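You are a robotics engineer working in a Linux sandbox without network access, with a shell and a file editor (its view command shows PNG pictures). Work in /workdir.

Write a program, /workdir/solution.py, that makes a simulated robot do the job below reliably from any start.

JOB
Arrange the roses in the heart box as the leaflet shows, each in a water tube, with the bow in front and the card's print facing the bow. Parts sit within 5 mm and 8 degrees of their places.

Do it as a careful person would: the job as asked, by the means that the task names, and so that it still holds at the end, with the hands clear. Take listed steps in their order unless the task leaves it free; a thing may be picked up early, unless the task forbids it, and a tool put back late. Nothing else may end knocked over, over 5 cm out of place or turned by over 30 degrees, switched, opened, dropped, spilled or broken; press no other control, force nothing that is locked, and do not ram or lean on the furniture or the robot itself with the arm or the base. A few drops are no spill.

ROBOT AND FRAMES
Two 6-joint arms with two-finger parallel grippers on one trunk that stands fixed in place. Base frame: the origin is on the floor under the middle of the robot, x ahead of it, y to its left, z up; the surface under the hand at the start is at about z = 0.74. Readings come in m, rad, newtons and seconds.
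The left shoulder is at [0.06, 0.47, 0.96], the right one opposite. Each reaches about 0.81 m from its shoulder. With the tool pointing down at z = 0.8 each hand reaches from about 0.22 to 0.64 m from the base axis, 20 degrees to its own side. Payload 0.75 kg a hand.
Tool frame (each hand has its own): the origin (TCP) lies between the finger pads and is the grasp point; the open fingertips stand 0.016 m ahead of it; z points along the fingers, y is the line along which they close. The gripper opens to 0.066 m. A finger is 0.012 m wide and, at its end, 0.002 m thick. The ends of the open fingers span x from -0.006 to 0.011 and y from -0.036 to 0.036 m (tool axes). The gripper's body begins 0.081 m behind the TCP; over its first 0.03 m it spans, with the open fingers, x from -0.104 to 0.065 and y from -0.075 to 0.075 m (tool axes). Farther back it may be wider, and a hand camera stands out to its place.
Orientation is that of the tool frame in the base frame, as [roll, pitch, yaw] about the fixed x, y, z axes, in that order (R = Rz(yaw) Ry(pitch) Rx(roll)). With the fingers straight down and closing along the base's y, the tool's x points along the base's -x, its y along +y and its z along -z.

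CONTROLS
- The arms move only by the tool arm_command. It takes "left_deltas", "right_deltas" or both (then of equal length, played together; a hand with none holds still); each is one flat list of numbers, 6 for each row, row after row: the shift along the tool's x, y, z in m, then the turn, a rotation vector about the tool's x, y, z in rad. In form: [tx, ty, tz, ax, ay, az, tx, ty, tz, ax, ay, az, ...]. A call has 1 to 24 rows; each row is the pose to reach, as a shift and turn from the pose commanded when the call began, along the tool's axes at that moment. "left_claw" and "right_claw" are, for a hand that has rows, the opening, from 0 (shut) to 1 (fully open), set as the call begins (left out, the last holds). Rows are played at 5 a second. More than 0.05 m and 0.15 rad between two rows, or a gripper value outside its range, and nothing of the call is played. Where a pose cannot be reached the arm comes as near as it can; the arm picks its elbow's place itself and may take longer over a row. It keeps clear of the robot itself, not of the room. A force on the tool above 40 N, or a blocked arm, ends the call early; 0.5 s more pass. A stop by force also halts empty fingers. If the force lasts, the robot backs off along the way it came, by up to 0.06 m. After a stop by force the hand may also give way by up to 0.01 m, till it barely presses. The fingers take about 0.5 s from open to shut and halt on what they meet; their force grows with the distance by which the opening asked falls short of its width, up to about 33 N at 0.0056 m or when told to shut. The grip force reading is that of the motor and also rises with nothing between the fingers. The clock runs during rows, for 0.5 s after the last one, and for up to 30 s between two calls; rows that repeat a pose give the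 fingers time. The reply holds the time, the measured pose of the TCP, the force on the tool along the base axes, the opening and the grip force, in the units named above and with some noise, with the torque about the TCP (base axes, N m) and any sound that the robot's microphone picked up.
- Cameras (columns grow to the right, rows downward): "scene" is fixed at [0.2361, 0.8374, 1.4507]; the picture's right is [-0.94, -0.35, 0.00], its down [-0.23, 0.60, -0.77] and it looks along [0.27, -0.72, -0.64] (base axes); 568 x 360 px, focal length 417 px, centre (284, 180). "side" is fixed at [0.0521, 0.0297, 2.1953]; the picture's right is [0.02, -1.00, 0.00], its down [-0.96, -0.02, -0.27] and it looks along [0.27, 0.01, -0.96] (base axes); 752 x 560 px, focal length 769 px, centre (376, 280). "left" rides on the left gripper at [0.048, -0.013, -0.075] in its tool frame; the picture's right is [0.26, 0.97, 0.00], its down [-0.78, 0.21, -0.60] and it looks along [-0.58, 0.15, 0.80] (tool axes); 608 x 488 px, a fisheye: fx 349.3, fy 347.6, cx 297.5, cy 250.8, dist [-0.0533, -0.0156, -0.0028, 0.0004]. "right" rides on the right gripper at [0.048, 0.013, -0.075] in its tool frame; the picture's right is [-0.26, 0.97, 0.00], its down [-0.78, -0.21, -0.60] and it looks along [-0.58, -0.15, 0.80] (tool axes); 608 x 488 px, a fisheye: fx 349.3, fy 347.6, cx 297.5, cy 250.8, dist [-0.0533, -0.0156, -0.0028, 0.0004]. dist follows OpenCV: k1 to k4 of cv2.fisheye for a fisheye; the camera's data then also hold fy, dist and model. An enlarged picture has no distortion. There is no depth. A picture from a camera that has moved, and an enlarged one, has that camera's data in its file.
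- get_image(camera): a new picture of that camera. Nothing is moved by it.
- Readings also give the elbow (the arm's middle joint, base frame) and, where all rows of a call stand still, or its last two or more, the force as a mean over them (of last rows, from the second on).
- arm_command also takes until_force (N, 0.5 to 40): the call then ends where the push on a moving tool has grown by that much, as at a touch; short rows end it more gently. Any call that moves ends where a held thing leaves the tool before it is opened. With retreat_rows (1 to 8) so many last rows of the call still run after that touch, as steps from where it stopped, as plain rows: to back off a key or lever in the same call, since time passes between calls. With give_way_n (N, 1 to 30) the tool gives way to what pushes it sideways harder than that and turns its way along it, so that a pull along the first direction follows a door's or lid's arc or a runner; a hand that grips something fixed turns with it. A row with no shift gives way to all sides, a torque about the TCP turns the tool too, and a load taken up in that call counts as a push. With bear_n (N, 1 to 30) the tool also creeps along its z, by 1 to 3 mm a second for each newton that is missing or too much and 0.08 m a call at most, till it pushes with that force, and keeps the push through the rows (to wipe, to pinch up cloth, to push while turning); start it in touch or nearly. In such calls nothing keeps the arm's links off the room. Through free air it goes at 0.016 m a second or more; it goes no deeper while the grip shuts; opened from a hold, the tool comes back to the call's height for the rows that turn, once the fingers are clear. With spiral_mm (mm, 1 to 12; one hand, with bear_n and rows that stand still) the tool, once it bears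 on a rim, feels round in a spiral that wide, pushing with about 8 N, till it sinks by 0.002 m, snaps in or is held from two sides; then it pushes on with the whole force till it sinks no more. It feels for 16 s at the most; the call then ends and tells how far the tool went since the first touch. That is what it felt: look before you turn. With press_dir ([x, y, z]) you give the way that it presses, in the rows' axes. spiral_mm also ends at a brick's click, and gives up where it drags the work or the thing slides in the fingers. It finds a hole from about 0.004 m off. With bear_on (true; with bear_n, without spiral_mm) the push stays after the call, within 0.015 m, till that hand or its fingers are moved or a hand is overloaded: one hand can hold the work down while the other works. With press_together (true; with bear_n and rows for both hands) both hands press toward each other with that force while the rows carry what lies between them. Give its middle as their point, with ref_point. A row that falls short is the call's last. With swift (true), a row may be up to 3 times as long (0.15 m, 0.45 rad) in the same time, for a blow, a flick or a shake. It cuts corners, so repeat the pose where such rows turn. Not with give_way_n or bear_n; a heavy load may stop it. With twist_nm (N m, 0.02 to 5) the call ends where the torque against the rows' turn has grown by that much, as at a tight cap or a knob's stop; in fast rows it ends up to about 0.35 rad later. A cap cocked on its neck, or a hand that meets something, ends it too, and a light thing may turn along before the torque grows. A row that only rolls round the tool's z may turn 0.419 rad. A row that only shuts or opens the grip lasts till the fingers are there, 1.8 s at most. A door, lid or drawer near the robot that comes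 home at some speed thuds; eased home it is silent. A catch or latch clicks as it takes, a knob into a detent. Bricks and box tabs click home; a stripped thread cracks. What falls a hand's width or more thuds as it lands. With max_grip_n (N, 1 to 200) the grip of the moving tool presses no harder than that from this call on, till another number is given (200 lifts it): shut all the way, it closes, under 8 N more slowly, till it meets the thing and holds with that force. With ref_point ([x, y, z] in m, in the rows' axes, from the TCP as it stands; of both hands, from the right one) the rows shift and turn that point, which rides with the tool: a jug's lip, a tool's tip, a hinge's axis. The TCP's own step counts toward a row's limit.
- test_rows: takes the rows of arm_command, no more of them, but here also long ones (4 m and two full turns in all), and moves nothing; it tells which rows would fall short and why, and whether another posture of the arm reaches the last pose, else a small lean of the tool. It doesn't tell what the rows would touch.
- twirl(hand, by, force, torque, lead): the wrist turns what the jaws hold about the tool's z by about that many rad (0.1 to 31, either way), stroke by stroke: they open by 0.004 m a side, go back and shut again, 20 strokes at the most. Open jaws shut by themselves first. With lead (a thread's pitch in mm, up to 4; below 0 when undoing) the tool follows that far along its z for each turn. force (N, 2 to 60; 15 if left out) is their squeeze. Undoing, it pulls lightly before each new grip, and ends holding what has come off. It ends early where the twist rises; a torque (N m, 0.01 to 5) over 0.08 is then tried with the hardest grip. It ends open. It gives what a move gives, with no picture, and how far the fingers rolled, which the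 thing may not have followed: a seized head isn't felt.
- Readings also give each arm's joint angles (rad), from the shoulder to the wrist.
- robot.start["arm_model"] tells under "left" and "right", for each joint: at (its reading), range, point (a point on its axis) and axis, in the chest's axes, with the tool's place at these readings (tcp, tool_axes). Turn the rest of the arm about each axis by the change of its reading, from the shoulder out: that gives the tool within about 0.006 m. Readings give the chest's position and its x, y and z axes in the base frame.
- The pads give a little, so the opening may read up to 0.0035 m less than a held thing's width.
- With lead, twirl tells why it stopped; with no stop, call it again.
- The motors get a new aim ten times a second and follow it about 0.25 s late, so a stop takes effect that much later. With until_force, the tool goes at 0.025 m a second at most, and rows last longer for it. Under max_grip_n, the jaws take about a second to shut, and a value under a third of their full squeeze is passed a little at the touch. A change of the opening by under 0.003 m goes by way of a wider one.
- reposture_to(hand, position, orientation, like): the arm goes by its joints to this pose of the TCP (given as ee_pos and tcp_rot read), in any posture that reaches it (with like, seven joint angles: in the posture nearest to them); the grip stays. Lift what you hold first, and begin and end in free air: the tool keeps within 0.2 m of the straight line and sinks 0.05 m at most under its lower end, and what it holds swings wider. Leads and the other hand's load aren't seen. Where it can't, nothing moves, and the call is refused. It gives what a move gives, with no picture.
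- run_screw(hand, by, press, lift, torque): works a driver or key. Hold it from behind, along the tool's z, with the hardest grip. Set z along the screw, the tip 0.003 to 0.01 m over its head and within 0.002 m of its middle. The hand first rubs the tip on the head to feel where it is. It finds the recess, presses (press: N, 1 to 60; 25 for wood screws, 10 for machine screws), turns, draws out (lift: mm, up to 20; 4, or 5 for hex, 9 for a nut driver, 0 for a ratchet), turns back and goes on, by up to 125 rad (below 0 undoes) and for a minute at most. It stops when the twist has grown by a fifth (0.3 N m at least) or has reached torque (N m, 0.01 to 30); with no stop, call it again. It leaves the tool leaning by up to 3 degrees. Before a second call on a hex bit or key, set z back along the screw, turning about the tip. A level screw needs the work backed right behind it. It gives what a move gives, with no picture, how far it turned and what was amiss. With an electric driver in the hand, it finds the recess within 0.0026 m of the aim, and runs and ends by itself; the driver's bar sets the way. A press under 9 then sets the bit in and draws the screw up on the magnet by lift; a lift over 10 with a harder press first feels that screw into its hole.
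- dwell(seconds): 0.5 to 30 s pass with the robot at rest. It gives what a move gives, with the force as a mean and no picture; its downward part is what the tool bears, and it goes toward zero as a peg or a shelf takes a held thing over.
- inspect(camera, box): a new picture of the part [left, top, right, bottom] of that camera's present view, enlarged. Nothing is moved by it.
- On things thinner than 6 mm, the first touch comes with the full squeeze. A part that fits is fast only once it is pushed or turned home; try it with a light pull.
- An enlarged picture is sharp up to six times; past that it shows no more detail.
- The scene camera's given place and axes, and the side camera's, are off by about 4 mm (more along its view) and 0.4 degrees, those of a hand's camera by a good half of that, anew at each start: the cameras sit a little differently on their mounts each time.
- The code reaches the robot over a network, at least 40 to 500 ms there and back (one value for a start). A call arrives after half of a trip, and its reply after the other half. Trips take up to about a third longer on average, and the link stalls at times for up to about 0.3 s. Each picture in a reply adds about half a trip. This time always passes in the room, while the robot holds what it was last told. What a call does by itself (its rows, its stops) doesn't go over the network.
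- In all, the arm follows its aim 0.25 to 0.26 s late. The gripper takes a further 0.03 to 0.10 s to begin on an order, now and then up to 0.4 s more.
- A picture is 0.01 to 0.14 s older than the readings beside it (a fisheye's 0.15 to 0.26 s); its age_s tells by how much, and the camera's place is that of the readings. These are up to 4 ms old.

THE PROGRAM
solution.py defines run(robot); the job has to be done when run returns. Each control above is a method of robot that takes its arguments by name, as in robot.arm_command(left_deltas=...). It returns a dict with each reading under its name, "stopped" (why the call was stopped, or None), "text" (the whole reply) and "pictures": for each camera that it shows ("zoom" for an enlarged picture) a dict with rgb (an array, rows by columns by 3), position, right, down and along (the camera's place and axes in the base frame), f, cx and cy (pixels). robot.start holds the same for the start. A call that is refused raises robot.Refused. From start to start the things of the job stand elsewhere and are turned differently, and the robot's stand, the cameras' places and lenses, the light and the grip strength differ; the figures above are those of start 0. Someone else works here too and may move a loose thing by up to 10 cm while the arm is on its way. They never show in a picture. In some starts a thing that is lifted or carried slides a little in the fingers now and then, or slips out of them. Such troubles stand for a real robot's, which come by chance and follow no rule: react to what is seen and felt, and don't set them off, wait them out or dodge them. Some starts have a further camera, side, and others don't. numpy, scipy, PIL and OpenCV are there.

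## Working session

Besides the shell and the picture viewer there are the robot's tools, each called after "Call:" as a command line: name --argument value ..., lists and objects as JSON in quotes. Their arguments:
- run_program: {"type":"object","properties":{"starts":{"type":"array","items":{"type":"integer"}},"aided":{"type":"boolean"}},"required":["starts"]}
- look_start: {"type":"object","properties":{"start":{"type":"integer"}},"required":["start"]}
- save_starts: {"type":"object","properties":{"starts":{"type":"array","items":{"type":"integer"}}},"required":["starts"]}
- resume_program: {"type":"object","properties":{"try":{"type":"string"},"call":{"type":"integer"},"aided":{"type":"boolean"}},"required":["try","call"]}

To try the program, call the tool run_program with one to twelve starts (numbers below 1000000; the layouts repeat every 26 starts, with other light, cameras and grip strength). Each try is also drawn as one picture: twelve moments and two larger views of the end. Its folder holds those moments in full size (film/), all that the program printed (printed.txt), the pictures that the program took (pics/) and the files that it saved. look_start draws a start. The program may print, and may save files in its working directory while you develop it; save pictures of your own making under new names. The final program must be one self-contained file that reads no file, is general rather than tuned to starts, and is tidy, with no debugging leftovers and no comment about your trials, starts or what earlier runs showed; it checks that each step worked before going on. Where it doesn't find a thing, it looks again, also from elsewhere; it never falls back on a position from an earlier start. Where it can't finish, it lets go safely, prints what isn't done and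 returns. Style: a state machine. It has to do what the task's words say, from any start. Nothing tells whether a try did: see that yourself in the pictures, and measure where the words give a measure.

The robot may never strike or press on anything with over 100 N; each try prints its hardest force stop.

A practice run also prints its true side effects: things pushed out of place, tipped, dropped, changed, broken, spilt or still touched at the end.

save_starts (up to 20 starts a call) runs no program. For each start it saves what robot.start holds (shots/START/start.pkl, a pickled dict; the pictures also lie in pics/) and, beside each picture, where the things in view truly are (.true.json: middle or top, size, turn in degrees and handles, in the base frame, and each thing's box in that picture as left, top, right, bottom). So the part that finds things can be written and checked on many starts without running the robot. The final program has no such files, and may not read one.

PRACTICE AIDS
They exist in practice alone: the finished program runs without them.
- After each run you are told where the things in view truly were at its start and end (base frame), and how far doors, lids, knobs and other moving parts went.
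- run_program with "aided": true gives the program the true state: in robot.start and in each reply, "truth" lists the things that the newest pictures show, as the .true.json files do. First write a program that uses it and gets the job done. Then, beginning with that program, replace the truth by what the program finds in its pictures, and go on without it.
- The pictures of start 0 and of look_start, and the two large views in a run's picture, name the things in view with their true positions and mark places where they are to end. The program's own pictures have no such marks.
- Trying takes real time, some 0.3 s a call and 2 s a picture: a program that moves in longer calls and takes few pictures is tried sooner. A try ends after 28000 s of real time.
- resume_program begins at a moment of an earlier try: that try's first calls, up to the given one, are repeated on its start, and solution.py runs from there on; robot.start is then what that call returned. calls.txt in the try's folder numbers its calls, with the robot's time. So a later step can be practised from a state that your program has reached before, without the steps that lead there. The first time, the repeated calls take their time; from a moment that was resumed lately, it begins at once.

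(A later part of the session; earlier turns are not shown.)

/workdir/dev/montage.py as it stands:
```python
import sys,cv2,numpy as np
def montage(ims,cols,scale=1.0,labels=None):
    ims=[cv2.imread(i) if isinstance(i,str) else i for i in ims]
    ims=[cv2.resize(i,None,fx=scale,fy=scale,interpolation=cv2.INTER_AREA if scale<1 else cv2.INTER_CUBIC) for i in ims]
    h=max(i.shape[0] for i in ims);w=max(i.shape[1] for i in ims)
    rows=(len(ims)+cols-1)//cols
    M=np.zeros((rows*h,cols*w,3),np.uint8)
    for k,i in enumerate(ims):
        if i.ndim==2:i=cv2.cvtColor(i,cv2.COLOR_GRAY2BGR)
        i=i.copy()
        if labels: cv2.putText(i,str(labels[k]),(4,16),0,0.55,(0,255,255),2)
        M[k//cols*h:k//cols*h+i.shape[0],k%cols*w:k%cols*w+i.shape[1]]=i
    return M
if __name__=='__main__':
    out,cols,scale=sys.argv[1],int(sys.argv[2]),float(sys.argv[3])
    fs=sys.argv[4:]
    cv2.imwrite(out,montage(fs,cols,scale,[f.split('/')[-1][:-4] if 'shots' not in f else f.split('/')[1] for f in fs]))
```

```bash
cd /workdir && python3 dev/montage.py out/a.png 4 0.75 $(ls runs/004_start0/pics/*_left.png | tail -n +2 | head -16)
cat > dev/kin0.py <<'E'
import numpy as np,pickle
from scipy.spatial.transform import Rotation as Rot
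np.set_printoptions(suppress=True,linewidth=170,precision=4)
def zero_model(m):
    P=np.array(m['point']);A=np.array(m['axis']);q=np.array(m['at']);tcp=np.array(m['tcp']);R=np.array(m['tool_axes']).T
    for j in range(7):
        if np.linalg.norm(A[j])==0: continue
        r=Rot.from_rotvec(-q[j]*A[j]/np.linalg.norm(A[j]))
        P[j+1:]=r.apply(P[j+1:]-P[j])+P[j] if j<6 else P[j+1:]
        if j<6:A[j+1:]=r.apply(A[j+1:])
        tcp=r.apply(tcp-P[j])+P[j];R=r.as_matrix()@R
    return P,A,tcp,R
if __name__=='__main__':
  for s in (0,5):
    st=pickle.load(open(f'shots/{s}/start.pkl','rb'))
    for h in ('left','right'):
        P,A,tcp,R=zero_model(st['arm_model'][h]);print(h);print(np.c_[P,A]);print(tcp,R.ravel())
E
python3 dev/kin0.py
```

```text
left
[[ 0.06    0.47   -0.048   0.      0.     -1.    ]
 [ 0.06    0.47    0.      0.      1.0001  0.    ]
 [ 0.06    0.47    0.      0.      0.      0.    ]
 [ 0.1195  0.4699  0.3     0.      1.0001 -0.    ]
 [ 0.1195  0.47    0.5     0.0001  0.     -1.    ]
 [ 0.1195  0.47    0.5999  0.0001  1.      0.0001]
 [ 0.1195  0.47    0.7047  0.      0.     -1.    ]]
[0.1194 0.47   0.7997] [ 1.      0.001  -0.0008 -0.001   1.     -0.      0.0008 -0.      1.    ]
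right
[[ 0.06   -0.47   -0.0481  0.      0.      1.    ]
 [ 0.06   -0.47   -0.      0.      1.      0.    ]
 [ 0.06   -0.47   -0.      0.      0.      0.    ]
 [ 0.1195 -0.47    0.3     0.      1.      0.    ]
 [ 0.1196 -0.47    0.5     0.0001  0.      1.0001]
 [ 0.1196 -0.4699  0.6     0.0001  1.     -0.0001]
 [ 0.1195 -0.47    0.7048  0.      0.0001  1.    ]]
[ 0.1195 -0.47    0.7998] [ 1.     -0.0007 -0.0008  0.0007  1.      0.0001  0.0008 -0.      1.    ]
left
[[ 0.06    0.47   -0.048   0.      0.     -1.    ]
 [ 0.06    0.47    0.     -0.      1.      0.    ]
 [ 0.06    0.47    0.      0.      0.      0.    ]
 [ 0.1196  0.47    0.3    -0.      1.      0.    ]
 [ 0.1196  0.4701  0.5    -0.0001 -0.     -1.    ]
 [ 0.1196  0.47    0.5999 -0.0001  1.      0.    ]
 [ 0.1196  0.4701  0.7046 -0.0001  0.0001 -1.    ]]
[0.1195 0.47   0.7996] [ 1.      0.0007 -0.0007 -0.0007  1.     -0.0001  0.0007  0.0001  1.    ]
right
[[ 0.06   -0.47   -0.0481  0.      0.      1.    ]
 [ 0.06   -0.47    0.      0.      1.      0.    ]
 [ 0.06   -0.47    0.      0.      0.      0.    ]
 [ 0.1195 -0.47    0.3     0.      1.     -0.    ]
 [ 0.1194 -0.47    0.5    -0.      0.      1.    ]
 [ 0.1195 -0.47    0.6     0.0001  1.     -0.    ]
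 [ 0.1194 -0.47    0.7047 -0.     -0.      1.    ]]
[ 0.1194 -0.4701  0.7997] [ 1.     -0.0007 -0.0008  0.0007  1.     -0.      0.0008 -0.      1.    ]
```

View /workdir/out/a.png

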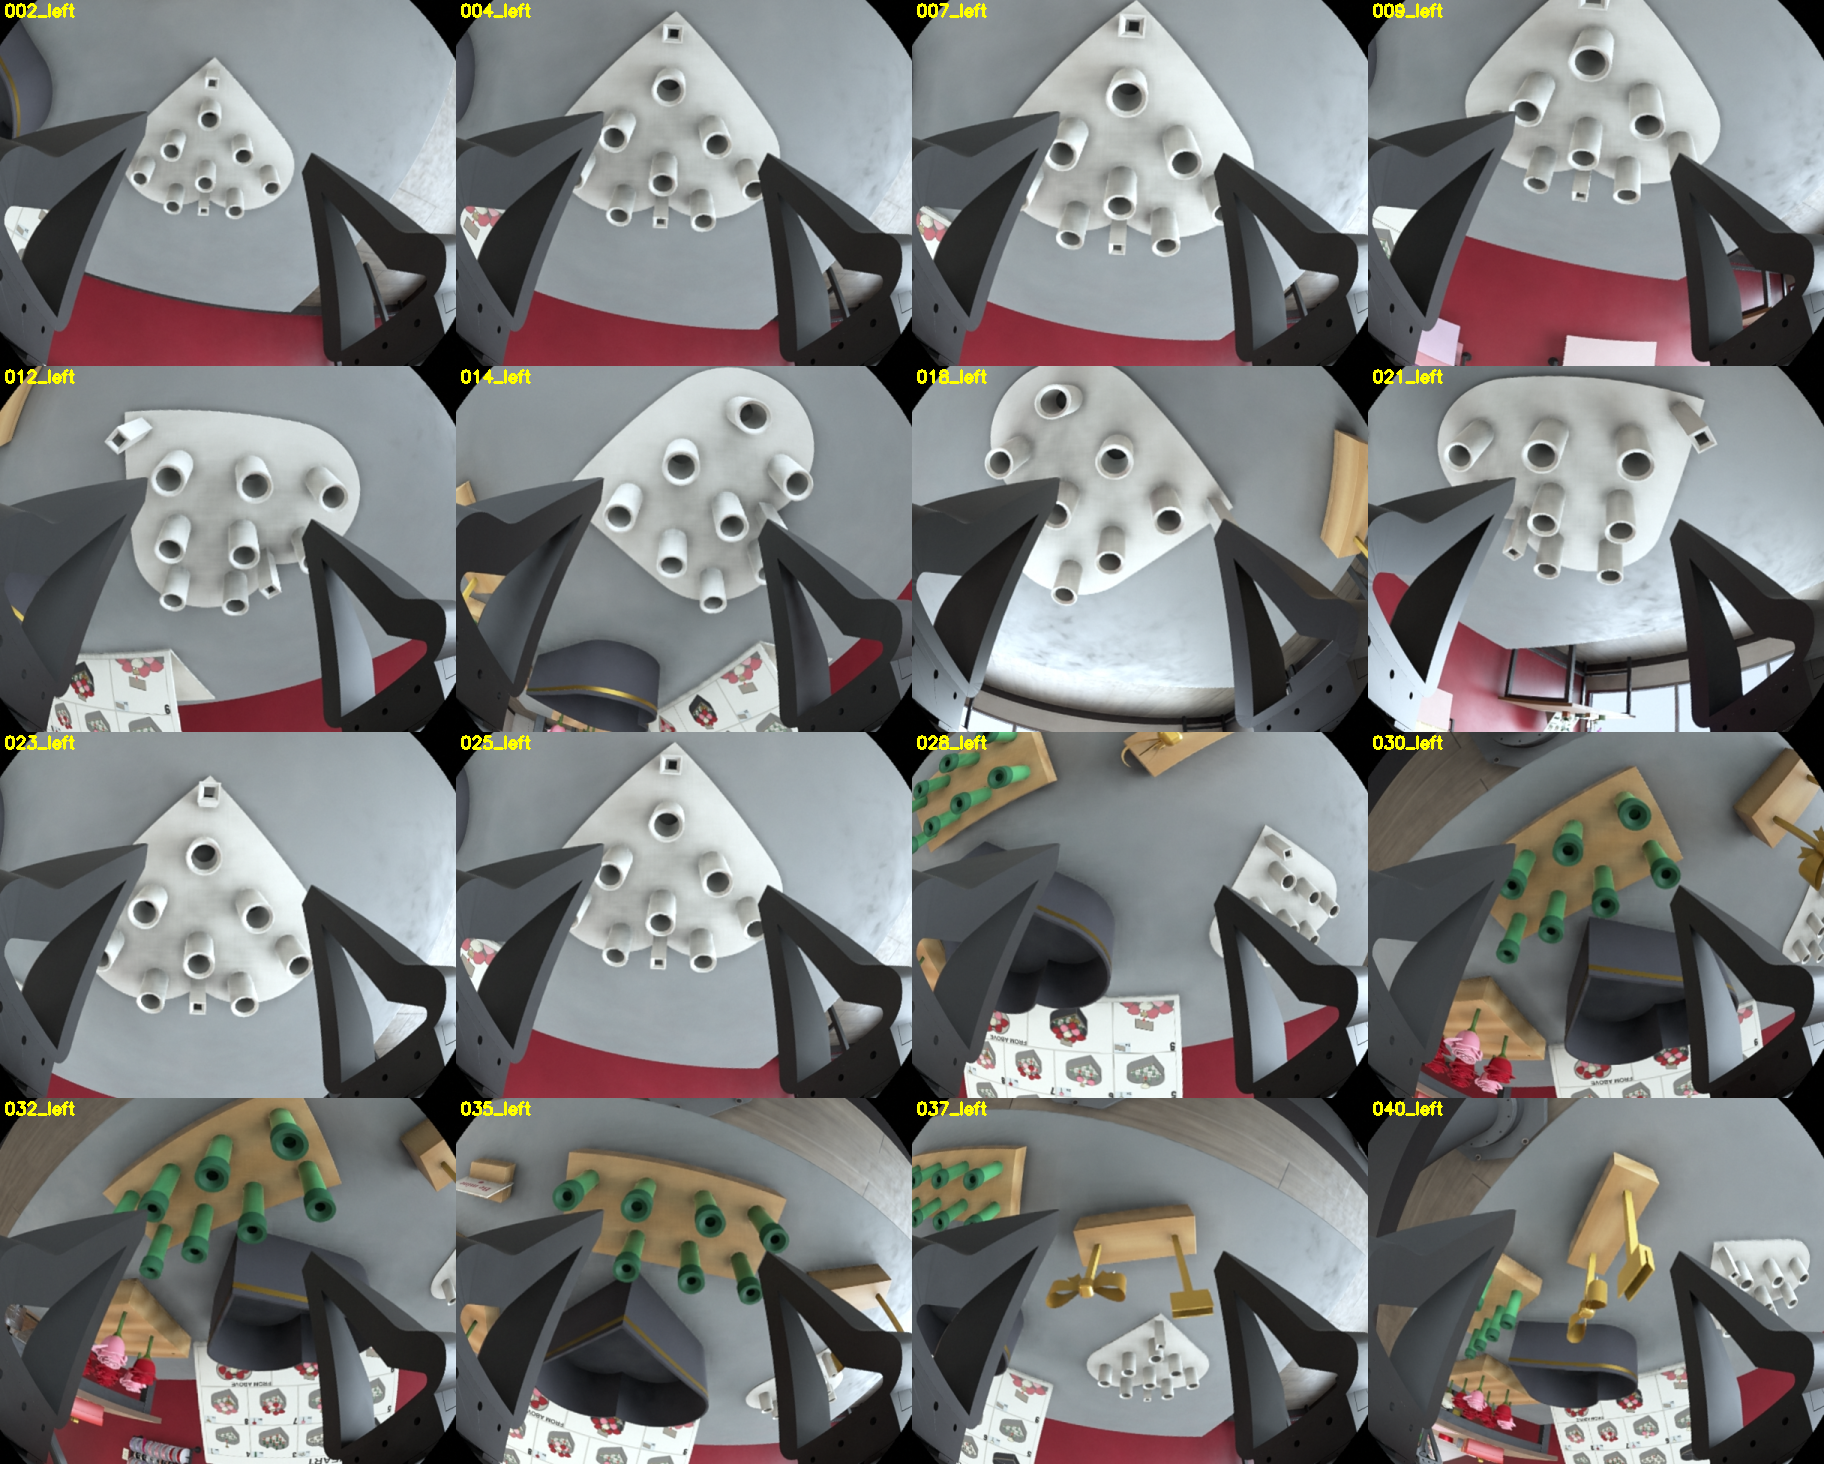

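```bash
cd /workdir && cat > dev/lib0.py <<'E'
import numpy as np,cv2,json,pickle,glob
from scipy.spatial.transform import Rotation as Rot
from scipy.optimize import least_squares
from scipy import ndimage as ndi
np.set_printoptions(suppress=True,linewidth=170,precision=4)
def SE(v):
    T=np.eye(4);T[:3,3]=v[:3];T[:3,:3]=Rot.from_rotvec(v[3:6]).as_matrix();return T
def VE(T): return np.r_[T[:3,3],Rot.from_matrix(T[:3,:3]).as_rotvec()]
def ap(T,P): return np.asarray(P)@T[:3,:3].T+T[:3,3]
inv=np.linalg.inv
def pose(r,h):
    T=np.eye(4);T[:3,:3]=Rot.from_euler('xyz',r[h+'_tcp_rot']).as_matrix();T[:3,3]=r[h+'_ee_pos'];return T
def loadpic(f):
    d=json.load(open(f[:-4]+'.json'));d['rgb']=cv2.imread(f)[:,:,::-1].copy();return d
class Cam:
    def __init__(s,d):
        if isinstance(d,str): d=loadpic(d)
        s.d=d;s.rgb=d['rgb'];s.T=np.eye(4);s.T[:3,:3]=Rot.from_matrix(np.array([d['right'],d['down'],d['along']]).T).as_matrix();s.T[:3,3]=d['position']
        s.f=np.array([d['f'],d.get('fy',d['f'])]);s.c=np.array([d['cx'],d['cy']])-0.5;s.k=d.get('dist') if d.get('model')=='fisheye' else None
    def proj(s,P,T=None):
        p=ap(inv(s.T if T is None else T),P)
        if s.k is None: return p[...,:2]/p[...,2:]*s.f+s.c
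        r=np.hypot(p[...,0],p[...,1])+1e-12;t=np.arctan2(r,p[...,2]);k=s.k
        td=t*(1+k[0]*t**2+k[1]*t**4+k[2]*t**6+k[3]*t**8)
        return p[...,:2]*(td/r)[...,None]*s.f+s.c
    def ray(s,u,T=None):
        x=(np.asarray(u,float)-s.c)/s.f
        if s.k is not None:
            r=np.linalg.norm(x,axis=-1)+1e-12;t=r.copy();k=s.k
            for _ in range(20): t=r/(1+k[0]*t**2+k[1]*t**4+k[2]*t**6+k[3]*t**8)
            x=x*(np.tan(t)/r)[...,None]
        d=np.concatenate([x,np.ones(x.shape[:-1]+(1,))],-1);d/=np.linalg.norm(d,axis=-1,keepdims=True)
        return d@(s.T if T is None else T)[:3,:3].T
    def onz(s,u,z,T=None):
        T=s.T if T is None else T;d=s.ray(u,T);return T[:3,3]+d*((z-T[2,3])/d[...,2])[...,None]
def ring(c,T,ctr,r,img,pol,w=4,n=32):
    a=np.arange(n)*2*np.pi/n;e=np.c_[np.cos(a),np.sin(a),0*a]
    P=ctr+r*e;u=c.proj(P,T);t=np.roll(u,-1,0)-np.roll(u,1,0);N=np.c_[t[:,1],-t[:,0]];N/=np.linalg.norm(N,axis=1,keepdims=True)
    N*=np.sign(np.sum(N*(u-u.mean(0)),1))[:,None]
    s=np.arange(-w,w+.01,.25);q=u[:,None]+N[:,None]*s[None,:,None]
    v=ndi.map_coordinates(img,[q[...,1],q[...,0]],order=1,mode='nearest');g=ndi.gaussian_filter1d(v,3,axis=1,order=1,mode='nearest')*4*pol
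    i=g.argmax(1);return e,u+N*s[i][:,None],N,g.max(1)
E
cat > dev/t1.py <<'E'
from lib0 import *
c=Cam('runs/003_start0/pics/006_zoom.png')
U=np.array([(239,95),(428,61),(157,200),(346,164),(536,130),(263,271),(455,236),(373,343)])
O=SE([.587,.368,.74,0,0,np.radians(-77)])
S=ap(inv(O),c.onz(U,.78));print(S*1000)
Q=ap(inv(O),c.onz([(329,82),(383,433)],.79));print(Q*1000)
print(ap(inv(O),c.onz([(413,514)],.744))*1000)
S-=[S[:,0].mean(),0,0]
L=pickle.load(open('runs/004_start0/log.pkl','rb'))
L={n:r for n,_,_,r,_ in L}
obs=[];Ts=[];cs=[]
for f in sorted(glob.glob('runs/004_start0/pics/*_left.png'))[1:11]:
    c=Cam(f);g=c.rgb.mean(2).astype(np.float32)
    bh=cv2.morphologyEx(g,cv2.MORPH_BLACKHAT,cv2.getStructuringElement(2,(41,41)))
    n,l,st,ce=cv2.connectedComponentsWithStats((bh>70).astype(np.uint8))
    ce=ce[[i for i in range(1,n) if st[i,4]>50 and st[i,4]>.55*st[i,2]*st[i,3]]]
    T=inv(O)@c.T;u=c.proj(S,T)
    best=max(((np.linalg.norm(u[:,None]+(b-a)-ce[None],axis=2).min(1)<9).sum()-np.linalg.norm(b-a)/100,tuple(b-a)) for a in u for b in ce)
    D=np.linalg.norm(u[:,None]+best[1]-ce[None],axis=2);ok=D.min(1)<12;m=ce[D.argmin(1)]
    r=least_squares(lambda v:np.r_[(c.proj(S[ok],T@SE(v))-m[ok]).ravel(),v[:3]/.02,v[3:]/.1],np.zeros(6));T=T@SE(r.x)
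    Ts.append(T);cs.append((c,g,ok,f))
R0=.008
for it in range(4):
    obs=[]
    for k,(c,g,ok,f) in enumerate(cs):
        for i in np.where(ok)[0]:
            e,m,N,w=ring(c,Ts[k],S[i],R0,g,1,3);obs.append((k,i,e,m,N))
    def res(x):
        S2=S+np.c_[x[:16].reshape(8,2),np.zeros(8)];TT=[T@SE(x[17+6*k:23+6*k]) for k,T in enumerate(Ts)]
        return np.concatenate([np.sum((cs[k][0].proj(S2[i]+(R0+x[16])*e,TT[k])-m)*N,1) for k,i,e,m,N in obs]+[x[:16]/.001])
    r=least_squares(res,np.zeros(17+6*len(Ts)),loss='soft_l1',f_scale=.4,x_scale=1e-3,max_nfev=12);x=r.x
    S=S+np.c_[x[:16].reshape(8,2),np.zeros(8)];R0+=x[16];Ts=[T@SE(x[17+6*k:23+6*k]) for k,T in enumerate(Ts)]
    print(np.median(abs(r.fun)),R0)
print(S*1000)
for T,(c,g,ok,f) in zip(Ts,cs):
    r=L[int(f.split('/')[-1][:3])];M=pose(r,'left');X=inv(M)@c.T;Tt=O@T@inv(X)
    print(f[-12:],ok.sum(),'dpos',((Tt-M)[:3,3]*1000).round(1),'rot base',np.degrees(VE(Tt@inv(M))[3:]).round(1),'tool',(VE(inv(M)@Tt)*[1e3,1e3,1e3,57.3,57.3,57.3]).round(1),r['left_joint angles'])
print(X)
pickle.dump((Ts,[c[3] for c in cs],S),open('out/ins.pkl','wb'))
E
PYTHONPATH=dev python3 dev/t1.py
```

```text
Traceback (most recent call last):
  File "/workdir/dev/t1.py", line 1, in <module>
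    from lib0 import *
  File "/workdir/dev/lib0.py", line 1, in <module>
    import numpy as np,cv2,json,pickle,glob
ModuleNotFoundError: No module named 'cv2'
```

```bash
cd /workdir && python3 dev/t1.py
```

```text
[[-34.8041  82.5403  40.    ]
 [ 42.9854  81.9394  40.    ]
 [-73.5911  43.6421  40.    ]
 [  3.6022  43.8095  40.    ]
 [ 81.4804  43.0297  40.    ]
 [-35.8003   4.6503  40.    ]
 [ 42.202    4.0408  40.    ]
 [  3.0946 -34.6676  40.    ]]
[[  3.4514  76.0663  50.    ]
 [  2.9201 -76.7526  50.    ]]
[[  3.0067 -96.3939   4.    ]]
0.16986215492261342 0.008122904072323179
0.17888321735269952 0.008145420179570177
0.22476525970773495 0.008146977116516647
0.23550739821497382 0.008147438360022298
[[-38.5582  82.6079  40.    ]
 [ 39.2443  81.9314  40.    ]
 [-77.7503  43.8573  40.    ]
 [  0.0779  43.2602  40.    ]
 [ 77.7731  42.8015  40.    ]
 [-39.0155   4.6758  40.    ]
 [ 38.6577   4.1106  40.    ]
 [ -0.4216 -34.4386  40.    ]]Traceback (most recent call last):
  File "/workdir/dev/t1.py", line 36, in <module>
    r=L[int(f.split('/')[-1][:3])];M=pose(r,'left');X=inv(M)@c.T;Tt=O@T@inv(X)
                                     ~~~~^^^^^^^^^^
  File "/workdir/dev/lib0.py", line 12, in pose
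    T=np.eye(4);T[:3,:3]=Rot.from_euler('xyz',r[h+'_tcp_rot']).as_matrix();T[:3,3]=r[h+'_ee_pos'];return T
                                              ~^^^^^^^^^^^^^^
KeyError: 'left_tcp_rot'
```

```bash
cd /workdir && python3 - <<'E'
s=open('dev/t1.py').read()
s=s.replace("r=L[int(f.split('/')[-1][:3])];M=pose(r,'left');X=inv(M)@c.T;","r=L[int(f.split('/')[-1][:3])-1];st=pickle.load(open('shots/0/start.pkl','rb'));X=inv(pose(st,'left'))@Cam(st['pictures']['left']).T;M=c.T@inv(X);")
open('dev/t1.py','w').write(s)
E
python3 dev/t1.py | tail -15
cat > dev/t2.py <<'E'
from lib0 import *
def ik(T,h):
    sg=-1 if h=='left' else 1
    w=T[:3,3]-.1998*T[:3,2]-[.06,-.47*sg,.96];a=np.arctan2(w[1],w[0]);r=np.hypot(w[0],w[1]);d=np.hypot(r,w[2])
    l1=np.hypot(.0595,.3);l2=.3;b=np.arctan2(.0595,.3)
    e=np.arccos(np.clip((d*d-l1*l1-l2*l2)/(2*l1*l2),-1,1));q2=np.arctan2(r,w[2])-np.arctan2(l2*np.sin(e),l1+l2*np.cos(e))-b;q3=e+b
    R=Rot.from_euler('ZY',[a,q2+q3]).inv()*Rot.from_matrix(T[:3,:3]);q4,q5,q6=R.as_euler('ZYZ')
    return np.array([a*sg,q2,q3,q4*sg,q5,q6*sg])
if __name__=='__main__':
  L=pickle.load(open('runs/004_start0/log.pkl','rb'));st=pickle.load(open('shots/0/start.pkl','rb'))
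  C=pose(st,'left');qp=ik(C,'left');print(qp)
  for n,name,k,r,_ in L:
    if name!='arm_command':continue
    rows=np.reshape(k['left_deltas'],(-1,6));v=rows[-1];qb=ik(C@SE(v*.9),'left');C=C@SE(v);qc=ik(C,'left');q=ik(pose(r,'left'),'left')
    print(n,'dq',((qc-qp)*1000).round(0),np.sign(qc-qb).astype(int),'lag',((qc-q)*1000).round(1));qp=qc
  print(L[1][3].keys(),L[0][3].keys())
E
python3 dev/t2.py
```

```text
[[  3.0067 -96.3939   4.    ]]
0.16986215492261342 0.008122904072323179
0.17888321735269952 0.008145420179570177
0.22476525970773495 0.008146977116516647
0.23550739821497382 0.008147438360022298
[[-38.5582  82.6079  40.    ]
 [ 39.2443  81.9314  40.    ]
 [-77.7503  43.8573  40.    ]
 [  0.0779  43.2602  40.    ]
 [ 77.7731  42.8015  40.    ]
 [-39.0155   4.6758  40.    ]
 [ 38.6577   4.1106  40.    ]
 [ -0.4216 -34.4386  40.    ]]
002_left.png 8 dpos [ 8.4  1.3 -0.8] rot base [-0.1  0.4  2.7] tool [-8.4  1.2  0.8  0.1  0.4 -2.7] [0.244, 0.358, 0.0, 1.452, 0.007, 1.339, 0.244]
004_left.png 7 dpos [ 8.3  0.7 -0.3] rot base [-0.1  0.4  2.6] tool [-8.3  0.8  0.1  0.1  0.4 -2.6] [0.204, 0.592, 0.0, 1.309, 0.009, 1.255, 0.197]
[ 0.929   0.3929  1.2493 -0.0014  1.5179  0.9254]
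1 dq [-684.  -31.  195.    1. -182. -680.] [-1  1 -1  1  1 -1] lag [-0.1  5.1 -8.2 -5.8 -0.6 -0.4]
3 dq [ -44.  227. -134.   -0.  -93.  -44.] [-1  1 -1 -1 -1 -1] lag [ -2.5  -2.    0.2  -8.7 -10.9   1.8]
5 dq [   0.   53.   48.    0. -101.    0.] [ 0  1  1  0 -1  0] lag [ -0.9   2.2   6.4 -11.6  -2.5   7.5]
7 dq [  32. -211.  343. -127. -469.  118.] [ 1 -1  1 -1 -1  1] lag [  5.8 -23.5   8.5 -32.3  -5.6  28.8]
9 dq [ -94.  199. -394.  127.  532. -965.] [-1  1 -1 -1  1 -1] lag [ -3.2   0.2  -6.1 -16.6   0.6   3.1]
11 dq [ -24.   66. -120.    0.   54. -810.] [-1  1 -1  0  1 -1] lag [ -3.4  -1.4  -5.6 -13.6  -0.1  -2.3]
13 dq [  75.   23.  -42.   -0.   19. 1646.] [ 1  1 -1  1  1  1] lag [  2.5  -3.7   1.2 -14.6  -4.   10.3]
14 dq [  73.   36.  -66.    0.   30. 1644.] [ 1  1 -1  0  1  1] lag [  1.8  -0.7  -3.9 -13.8   1.3   7.7]
16 dq [  82. -156.  310. -272. -251. -580.] [ 1 -1  1 -1 -1 -1] lag [  0.9 -26.9  12.1 -15.5  -5.6  -1.7]
18 dq [ -162.   216.  -399.   319.   538. -1076.] [-1  1 -1  1  1 -1] lag [ -1.2  -1.3  -2.9 -11.5   1.   -0.6]
20 dq [  19. -226.  320.  -47. -351.   24.] [ 1 -1  1 -1 -1  1] lag [  4.2 -28.8  11.9 -17.1 -10.5  11.2]
22 dq [ 404. -156.   21.    0.  135. -119.] [ 1 -1 -1  0  1 -1] lag [  0.5 -15.9 -20.1  -5.8  11.4  -0.4]
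24 dq [ 372.   74.   51.   -0. -125.  110.] [ 1  1 -1 -1 -1  1] lag [ -2.6  18.4 -25.7   1.6   7.   -2.9]
26 dq [  31. -191.  354. -111. -502.  100.] [ 1 -1  1 -1 -1  1] lag [  2.7 -15.6   6.2  -4.8  -4.1   7.4]
28 dq [  29.  291. -528.  111.  575.  746.] [-1  1 -1  1  1  1] lag [-0.5  7.6 -9.3  1.6  3.   7.7]
30 dq [-295. -647.  786.    0. -139. -295.] [-1 -1  1 -1  1 -1] lag [ 2.  -9.  -1.  -4.3 10.9  5.2]
32 dq [ -266.  -169.   267.   116.  -242. -1374.] [-1 -1  1  1 -1 -1] lag [-3.6 -8.9  8.7 -4.1 -4.   0.2]
34 dq [  302.   839. -1252.  -130.   383.   714.] [ 1  1 -1 -1  1  1] lag [  7.5   0.5   2.6 -10.3  -0.9  11.3]
36 dq [-250. -373.  673.  -22. -298.  112.] [-1 -1  1 -1 -1  1] lag [  2.5 -20.9  11.2  -7.3  -2.9   5.4]
37 dq [-2.  4. -6.  0.  2. -2.] [-1  1 -1  1  1 -1] lag [  0.8 -16.    4.7  -9.2  -0.9   4.7]
38 dq [-2.  4. -6.  0.  2. -2.] [-1  1 -1  1  1 -1] lag [  1.4 -11.6  -1.1 -10.4   0.7   5.9]
39 dq [-2.  4. -6.  0.  2. -2.] [-1  1 -1  1  1 -1] lag [ -0.4  -8.3  -6.  -10.    2.2   3.9]
40 dq [-2.  4. -6.  0.  2. -2.] [-1  1 -1  1  1 -1] lag [ -1.3  -3.9  -8.6 -10.7   3.5   5.3]
41 dq [-2.  4. -6.  0.  2. -2.] [-1  1 -1  1  1 -1] lag [ -1.7   0.2  -7.5 -10.3   0.3   4.8]
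42 dq [-2.  4. -6.  0.  2. -2.] [-1  1 -1  1  1 -1] lag [-2.2  3.4 -9.5 -8.2  1.7  2.4]
43 dq [ 2. -4.  6. -0. -2.  2.] [ 1 -1  1 -1 -1  1] lag [  0.6   0.4  -2.4 -10.7   0.    6.5]
44 dq [ 2. -4.  6. -0. -2.  2.] [ 1 -1  1 -1 -1  1] lag [  2.4  -3.6   3.6 -11.1  -1.9   8.5]
45 dq [ 2. -4.  6. -0. -2.  2.] [ 1 -1  1 -1 -1  1] lag [  4.2  -7.6   8.1 -11.9  -4.2  10.7]
46 dq [ 2. -4.  6. -0. -2.  2.] [ 1 -1  1 -1 -1  1] lag [  5.7 -13.3  10.6 -11.3  -8.2  11.8]
47 dq [ 2. -4.  6. -0. -2.  2.] [ 1 -1  1 -1 -1  1] lag [  6.4 -16.7   9.7 -11.5  -6.   10.5]
48 dq [ 2. -4.  6. -0. -2.  2.] [ 1 -1  1 -1 -1  1] lag [  6.3 -19.7   9.4 -11.7  -3.5  10.5]
49 dq [ 2. -4.  6. -0. -2.  2.] [ 1 -1  1 -1 -1  1] lag [  5.2 -18.    6.  -11.5  -1.9   9.2]
50 dq [ 2. -4.  6. -0. -2.  2.] [ 1 -1  1 -1 -1  1] lag [  6.3 -18.1   6.  -14.   -1.4  11.7]
51 dq [-3. -2.  3.  1. -1. -3.] [-1 -1  1  1 -1 -1] lag [  3.3 -18.4   5.8 -13.4  -0.9   8.3]
52 dq [-3. -2.  3.  1. -1. -3.] [-1 -1  1  1 -1 -1] lag [ -0.8 -18.    7.  -10.3  -1.1   4.7]
53 dq [-3. -2.  3.  1. -1. -3.] [-1 -1  1  1 -1 -1] lag [  0.7 -17.7   7.  -11.   -3.4   6.6]
54 dq [-3. -2.  3.  1. -1. -3.] [-1 -1  1  1 -1 -1] lag [  0.4 -19.5   8.  -10.9  -2.5   6.2]
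55 dq [-3. -2.  3.  1. -1. -3.] [-1 -1  1  1 -1 -1] lag [  1.6 -18.1   5.4 -11.   -1.4   7.5]
56 dq [-3. -2.  3.  1. -1. -3.] [-1 -1  1  1 -1 -1] lag [ -0.5 -17.9   6.1 -10.8  -2.4   6.3]
57 dq [ 3.  2. -3. -1.  1.  3.] [ 1  1 -1 -1  1  1] lag [  2.6 -15.3   2.5 -11.4  -1.1   9.6]
58 dq [ 3.  2. -3. -1.  1.  3.] [ 1  1 -1 -1  1  1] lag [  5.3 -12.9  -0.8 -11.5  -0.3  10.4]
59 dq [ 3.  2. -3. -1.  1.  3.] [ 1  1 -1 -1  1  1] lag [  5.5 -10.9  -3.6 -11.6   0.6  10.6]
60 dq [ 3.  2. -3. -1.  1.  3.] [ 1  1 -1 -1  1  1] lag [  5.6  -7.9  -7.6 -11.1   3.5   9.4]
61 dq [ 3.  2. -3. -1.  1.  3.] [ 1  1 -1 -1  1  1] lag [  7.1  -5.5  -7.9 -13.5   2.9  12.2]
62 dq [ 3.  2. -3. -1.  1.  3.] [ 1  1 -1 -1  1  1] lag [  5.4  -3.3 -10.5 -13.2   3.3  10.3]
63 dq [ 3.  2. -3. -1.  1.  3.] [ 1  1 -1 -1  1  1] lag [  6.9  -1.5  -9.8 -15.    3.1  10.8]
64 dq [ 3.  2. -3. -1.  1.  3.] [ 1  1 -1 -1  1  1] lag [  6.9   1.9 -11.4 -14.1   5.3  10.4]
65 dq [-0. -2. -3.  0.  5. -0.] [ 0 -1 -1  1  1 -1] lag [  6.8  -0.4  -9.8 -14.5   4.1  10.4]
66 dq [ 0. -2. -3.  0.  5. -0.] [ 0 -1 -1  1  1 -1] lag [  4.2  -2.5  -9.3 -12.2   3.3   6.6]
67 dq [ 0. -2. -3.  0.  5. -0.] [ 0 -1 -1  1  1 -1] lag [  4.1  -3.5  -6.4 -12.1   1.3   6.4]
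68 dq [ 0. -2. -3.  0.  5. -0.] [ 0 -1 -1  1  1 -1] lag [  4.4  -5.1  -9.1 -12.8   2.7   6.9]
69 dq [ 0. -2. -3.  0.  5. -0.] [ 0 -1 -1  1  1 -1] lag [  4.6  -6.9  -7.1 -12.8   2.5   7. ]
70 dq [ 0. -2. -3.  0.  5. -0.] [-1 -1 -1  1  1 -1] lag [  4.7  -8.1  -9.8 -13.2   4.4   7.2]
71 dq [ 0.  2.  3. -0. -5.  0.] [ 0  1  1 -1 -1  1] lag [  4.8  -6.4  -5.9 -13.3  -1.2   7.5]
72 dq [ 0.  2.  3. -0. -5.  0.] [ 0  1  1 -1 -1  1] lag [  4.5  -5.   -2.5 -12.9  -4.    7.2]
73 dq [ 0.  2.  3. -0. -5.  0.] [ 0  1  1 -1 -1  1] lag [  4.   -3.6   1.6 -11.8  -4.7   6.4]
74 dq [ 0.  2.  3. -0. -5.  0.] [ 0  1  1 -1 -1  1] lag [  5.1  -2.3   5.3 -14.5  -8.2  11. ]
75 dq [-0.  2.  3. -0. -5.  0.] [ 0  1  1 -1 -1  1] lag [  4.5   0.4   6.3 -12.7  -6.1   7.6]
76 dq [ 0.  2.  3. -0. -5.  0.] [ 0  1  1 -1 -1  1] lag [  4.7   1.4   9.6 -14.   -5.    8.8]
77 dq [-0.  2.  3. -0. -5.  0.] [ 0  1  1 -1 -1  1] lag [  4.5   4.4   4.1 -14.4  -2.5  10.7]
78 dq [ 0.  2.  3. -0. -5.  0.] [ 0  1  1 -1 -1  1] lag [  4.4   6.1   5.9 -14.5  -6.   10.7]
dict_keys(['stopped', 'text', 'taken', 'truth']) dict_keys(['stopped', 'text', 'time', 'left_ee_pos', 'left_tcp_rot', 'left_contact_force', 'left_ft_torque', 'left_finger_gap', 'left_finger_force', 'left_joint angles', 'left_elbow', 'right_ee_pos', 'right_tcp_rot', 'right_contact_force', 'right_ft_torque', 'right_finger_gap', 'right_finger_force', 'right_joint angles', 'right_elbow', "left joints allow a turn about the tool's z of", 'chest position', 'chest axes', 'truth'])Traceback (most recent call last):
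  File "/workdir/dev/t1.py", line 37, in <module>
    print(f[-12:],ok.sum(),'dpos',((Tt-M)[:3,3]*1000).round(1),'rot base',np.degrees(VE(Tt@inv(M))[3:]).round(1),'tool',(VE(inv(M)@Tt)*[1e3,1e3,1e3,57.3,57.3,57.3]).round(1),r['left_joint angles'])
                                                                                                                                                                              ~^^^^^^^^^^^^^^^^^^^^^
KeyError: 'left_joint angles'
```

```bash
cd /workdir && sed -i "s/r=L\[int(f.split('\/')\[-1\]\[:3\])-1\];//; s/r\['left_joint angles'\]/ik(M,'left').round(2)/; s/^from lib0 import \*/from lib0 import *\nfrom t2 import ik/" dev/t1.py && python3 dev/t1.py | tail -14
```

```text
002_left.png 8 dpos [ 8.4  1.3 -0.8] rot base [-0.1  0.4  2.7] tool [-8.4  1.2  0.8  0.1  0.4 -2.7] [0.25 0.36 1.45 0.01 1.34 0.25]
004_left.png 7 dpos [ 8.3  0.7 -0.3] rot base [-0.1  0.4  2.6] tool [-8.3  0.8  0.1  0.1  0.4 -2.6] [0.2  0.59 1.31 0.01 1.25 0.2 ]
007_left.png 5 dpos [ 8.7  1.  -0.2] rot base [-0.2  0.3  2.5] tool [-8.7  1.   0.2  0.2  0.3 -2.5] [0.2  0.64 1.35 0.01 1.14 0.19]
009_left.png 6 dpos [ 8.9  1.  -0.1] rot base [-1.   0.5  2.4] tool [-8.4  1.   2.9  0.1  0.4 -2.6] [ 0.23  0.45  1.69 -0.1   0.68  0.29]
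012_left.png 7 dpos [ 7.1 -0.2 -0.1] rot base [0.  0.6 2.7] tool [-5.2  4.9  0.1  0.4  0.4 -2.7] [ 0.14  0.63  1.32  0.02  1.2  -0.65]
014_left.png 8 dpos [5.5 0.1 0.1] rot base [0.3 0.5 2.7] tool [ 0.1  5.5 -0.1  0.5  0.2 -2.7] [ 0.12  0.7   1.19  0.01  1.26 -1.45]
018_left.png 6 dpos [ 8.5  4.  -0.2] rot base [-0.1  0.2  2.6] tool [-4.  -8.5  0.1 -0.2  0.2 -2.6] [0.26 0.76 1.08 0.01 1.31 1.83]
021_left.png 6 dpos [9.3 2.9 0.1] rot base [-0.5 -0.3  2.5] tool [-8.3 -4.6  1.9 -0.   0.2 -2.6] [ 0.34  0.63  1.38 -0.26  1.06  1.26]
023_left.png 8 dpos [ 8.6  1.  -0.1] rot base [0.6 0.4 2.5] tool [-8.3  1.  -2.2  0.1  0.4 -2.6] [0.18 0.81 1.   0.06 1.59 0.18]
025_left.png 7 dpos [ 8.5  0.7 -0.4] rot base [0.  0.4 2.6] tool [-8.5  0.7  0.1  0.1  0.4 -2.6] [0.2  0.62 1.3  0.02 1.25 0.19]
[[ 0.2548 -0.7759 -0.5771  0.0474]
 [ 0.967   0.2044  0.1521 -0.0124]
 [-0.0001 -0.5969  0.8024 -0.076 ]
 [ 0.      0.      0.      1.    ]]
```

```bash
cd /workdir && cat > dev/t3.py <<'E'
from lib0 import *
from t2 import ik
def fk(q,h):
    sg=-1 if h=='left' else 1
    T=SE([.06,-.47*sg,.96,0,0,q[0]*sg])@SE([0,0,0,0,q[1],0])@SE([.0595,0,.3,0,q[2],0])@SE([0,0,.3,0,0,q[3]*sg])@SE([0,0,0,0,q[4],0])@SE([0,0,.1998,0,0,q[5]*sg]);return T
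def jac(q,h):
    T=fk(q,h);return np.array([np.r_[(fk(q+1e-6*e,h)-T)[:3,3],VE(fk(q+1e-6*e,h)@inv(T))[3:]]/1e-6 for e in np.eye(6)]).T
if __name__=='__main__':
  L=pickle.load(open('runs/004_start0/log.pkl','rb'));st=pickle.load(open('shots/0/start.pkl','rb'))
  C=pose(st,'left');A=[];B=[]
  for n,name,k,r,_ in L:
    if name!='arm_command':continue
    v=np.reshape(k['left_deltas'],(-1,6))[-1];C=C@SE(v);qc=ik(C,'left');q=ik(pose(r,'left'),'left')
    A.append(qc-q);B.append(-jac(q,'left').T@np.r_[r['left_contact_force'],r['left_ft_torque']])
  A=np.array(A);B=np.array(B)
  for j in range(6):
    p=np.polyfit(A[:,j],B[:,j],1);print(j,p,np.std(np.polyval(p,A[:,j])-B[:,j]),np.percentile(B[:,j],[0,10,90,100]))
  print(L[-1][3]['text']);print(L[1][3]['truth'])
E
python3 dev/t3.py | cut -c1-600; python3 -c "import matplotlib"
```

```text
0 [33.3341 -0.0799] 0.2632332126917095 [-0.7295 -0.3288  0.3559  0.6846]
1 [-20.9114  -0.7113] 0.8598671538501431 [-2.4521 -1.5146  0.4081  1.6085]
2 [265.2156   0.0908] 1.5241186754555238 [-4.3898 -3.5603  3.3039  3.7054]
3 [2.4711 0.041 ] 0.0998866812947818 [-0.1629 -0.0971  0.1428  0.3382]
4 [-131.4811    0.0084] 1.463731198411221 [-2.9471 -2.3526  2.1052  2.5664]
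5 [ 0.0597 -0.0018] 0.025103771637236684 [-0.0662 -0.0355  0.0304  0.053 ]
time: 89.0
left_ee_pos: [0.4474, 0.2462, 0.9313]
left_tcp_rot: [-3.129, 0.178, 2.794]
left_contact_force: [-0.2, -0.5, 2.0]
left_ft_torque: [0.11, 0.21, -0.01]
left_finger_gap: 0.0659
left_finger_force: 0.1
left_joint angles: [0.532, 0.251, 0.0, 1.686, -0.024, 1.028, 0.195]
left_elbow: [0.174, 0.4027, 1.236]
right_ee_pos: [0.3779, -0.1762, 0.9701]
right_tcp_rot: [-3.131, -0.01, -3.14]
right_contact_force: [-0.5, -0.4, -0.4]
right_ft_torque: [-0.01, 0.01, -0.02]
right_finger_gap: 0.0659
right_finger_force: 0.1
right_joint angles: [0.747, 0.288, 0.0, 1.487, 0.0, 1.382, 0.744]
right_elbow: [0.1651, -0.373, 1.231]
left joints allow a turn about the tool's z of: [3.142, -2.793]
chest position: [0.0001, 0.0, 0.96]
chest axes: [[1.0, 0.0, 0.0], [0.0, 1.0, 0.0], [0.0, 0.0, 1.0]]
[{'name': 'heart box', 'centre': [0.541, 0.025, 0.783], 'size': [0.233, 0.216, 0.086], 'yaw': -86.0, 'tilt': 0, 'foot_top_z': [0.74, 0.826]}, {'name': 'tube insert', 'centre': [0.587, 0.368, 0.765], 'size': [0.223, 0.204, 0.05], 'yaw': -77.0, 'tilt': 0, 'foot_top_z': [0.74, 0.79]}, {'name': 'capped water tube', 'centre': [0.328, 0.103, 0.785], 'size': [0.019, 0.019, 0.075], 'yaw': -86.0, 'tilt': 0, 'foot_top_z': [0.748, 0.823]}, {'name': 'short red rose', 'centre': [0.54, -0.278, 0.81], 'size': [0.052, 0.052, 0.123], 'yaw': -101.0, 'tilt': 1, 'foot_top_z': [0.748, 0.872]}, {'name': 'capped watTraceback (most recent call last):
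  File "<string>", line 1, in <module>
    import matplotlib
ModuleNotFoundError: No module named 'matplotlib'
```

```bash
cd /workdir && cat > dev/t4.py <<'E'
from t3 import *
L=pickle.load(open('runs/004_start0/log.pkl','rb'));st=pickle.load(open('shots/0/start.pkl','rb'))
C=pose(st,'left');A=[];F=[];J=[]
for n,name,k,r,_ in L:
    if name!='arm_command':continue
    v=np.reshape(k['left_deltas'],(-1,6))[-1];C=C@SE(v);qc=ik(C,'left');q=ik(pose(r,'left'),'left')
    A.append(qc-q);F.append(np.r_[r['left_contact_force'],r['left_ft_torque']]);J.append(jac(q,'left'))
A=np.array(A);F=np.array(F);J=np.array(J)
for name,M in (('pos',np.linalg.pinv(J[:,:3].transpose(0,2,1))),('full',np.linalg.inv(J.transpose(0,2,1))[:,:3])):
    X=np.concatenate([-M*A[:,None,:],-M],2).reshape(-1,12);y=F[:,:3].ravel();k=np.linalg.lstsq(X,y,rcond=None)[0];print(name,k,np.std(X@k-y))
for n in range(20,60,2):
    print((A[n]*1000).round(1),(-J[n].T@F[n]).round(2),F[n])
E
python3 dev/t4.py
```

```text
pos [ 38.728   73.1211 454.2244  -3.7091 345.1954  -0.      -1.8147  -5.3223   9.1298   4.2389 -12.3407   0.    ] 2.437321439416356
full [ 43.269  145.8307  95.2268 -78.0704  -5.299    9.785   -5.845   -0.4002  -1.0518   2.3105  -0.693    5.784 ] 2.5707108320089502
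[  1.4 -11.6  -1.1 -10.4   0.7   5.9] [-0.36 -1.27 -0.44 -0.06  0.26  0.02] [ 0.9  -1.4  -3.1   0.04 -0.1  -0.01]
[ -1.3  -3.9  -8.6 -10.7   3.5   5.3] [-0.33 -1.36 -2.36 -0.11 -0.88 -0.02] [-5.    1.9  -3.2  -0.07 -0.26  0.03]
[-2.2  3.4 -9.5 -8.2  1.7  2.4] [-0.33 -0.89 -2.98 -0.1  -1.52  0.01] [-7.9   3.6  -1.9  -0.07 -0.24 -0.01]
[  2.4  -3.6   3.6 -11.1  -1.9   8.5] [0.19 0.04 0.72 0.09 0.53 0.  ] [ 2.3  -0.8  -0.2  -0.02 -0.06  0.  ]
[  5.7 -13.3  10.6 -11.3  -8.2  11.8] [-0.22  0.28  2.83 -0.    1.65  0.02] [ 8.2  -5.1   0.5   0.17  0.21 -0.01]
[  6.3 -19.7   9.4 -11.7  -3.5  10.5] [-0.41 -0.12  3.24 -0.08  2.11  0.03] [10.   -6.6  -0.7   0.14  0.19 -0.02]
[  6.3 -18.1   6.  -14.   -1.4  11.7] [-0.09 -0.03  3.17 -0.02  1.99  0.02] [ 9.9  -5.8  -0.4   0.1   0.25 -0.02]
[ -0.8 -18.    7.  -10.3  -1.1   4.7] [-0.01  0.08  3.27  0.05  2.09 -0.01] [ 9.9  -5.7  -0.4   0.11  0.11  0.02]
[  0.4 -19.5   8.  -10.9  -2.5   6.2] [ 0.29 -0.05  2.98  0.22  1.86  0.03] [ 9.8  -4.7  -0.4   0.2   0.19 -0.01]
[ -0.5 -17.9   6.1 -10.8  -2.4   6.3] [-0.21 -0.3   2.98  0.02  1.95  0.03] [ 9.8  -5.9  -1.    0.19  0.21 -0.02]
[  5.3 -12.9  -0.8 -11.5  -0.3  10.4] [ 0.68 -0.78  0.76  0.34  0.82  0.04] [ 4.8  -0.8  -2.1   0.05 -0.01 -0.03]
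[  5.6  -7.9  -7.6 -11.1   3.5   9.4] [-0.04 -1.19 -0.69 -0.03  0.1   0.02] [ 0.3  -0.2  -3.   -0.09 -0.09 -0.03]
[  5.4  -3.3 -10.5 -13.2   3.3  10.3] [ 0.18 -1.2  -2.26  0.   -0.86  0.01] [-4.3   3.   -2.9  -0.19 -0.19 -0.03]
[  6.9   1.9 -11.4 -14.1   5.3  10.4] [ 0.06 -1.04 -2.41 -0.07 -1.03 -0.02] [-5.3  3.2 -2.5 -0.2 -0.2  0. ]
[  4.2  -2.5  -9.3 -12.2   3.3   6.6] [ 0.34 -1.91 -2.97 -0.01 -1.09 -0.04] [-4.8   3.6  -4.4  -0.2  -0.15  0.02]
[  4.4  -5.1  -9.1 -12.8   2.7   6.9] [ 0.63 -1.51 -2.14  0.14 -0.67 -0.04] [-2.8   3.2  -3.7  -0.18 -0.18  0.02]
[  4.7  -8.1  -9.8 -13.2   4.4   7.2] [ 0.35 -1.79 -2.34  0.07 -0.7  -0.01] [-3.1   2.7  -4.3  -0.15 -0.18  0.  ]
[  4.5  -5.   -2.5 -12.9  -4.    7.2] [-0.06 -0.09  0.27 -0.07  0.07 -0.04] [ 1.1  -0.9   0.2   0.09  0.2   0.04]
[  5.1  -2.3   5.3 -14.5  -8.2  11. ] [ 0.31  0.24  0.51  0.04  0.07 -0.04] [ 1.6  -0.2   1.    0.07  0.25  0.03]
[  4.7   1.4   9.6 -14.   -5.    8.8] [-0.21  1.59  2.17 -0.07  0.65  0.  ] [ 3.2  -2.4   3.9   0.12  0.24  0.  ]
```

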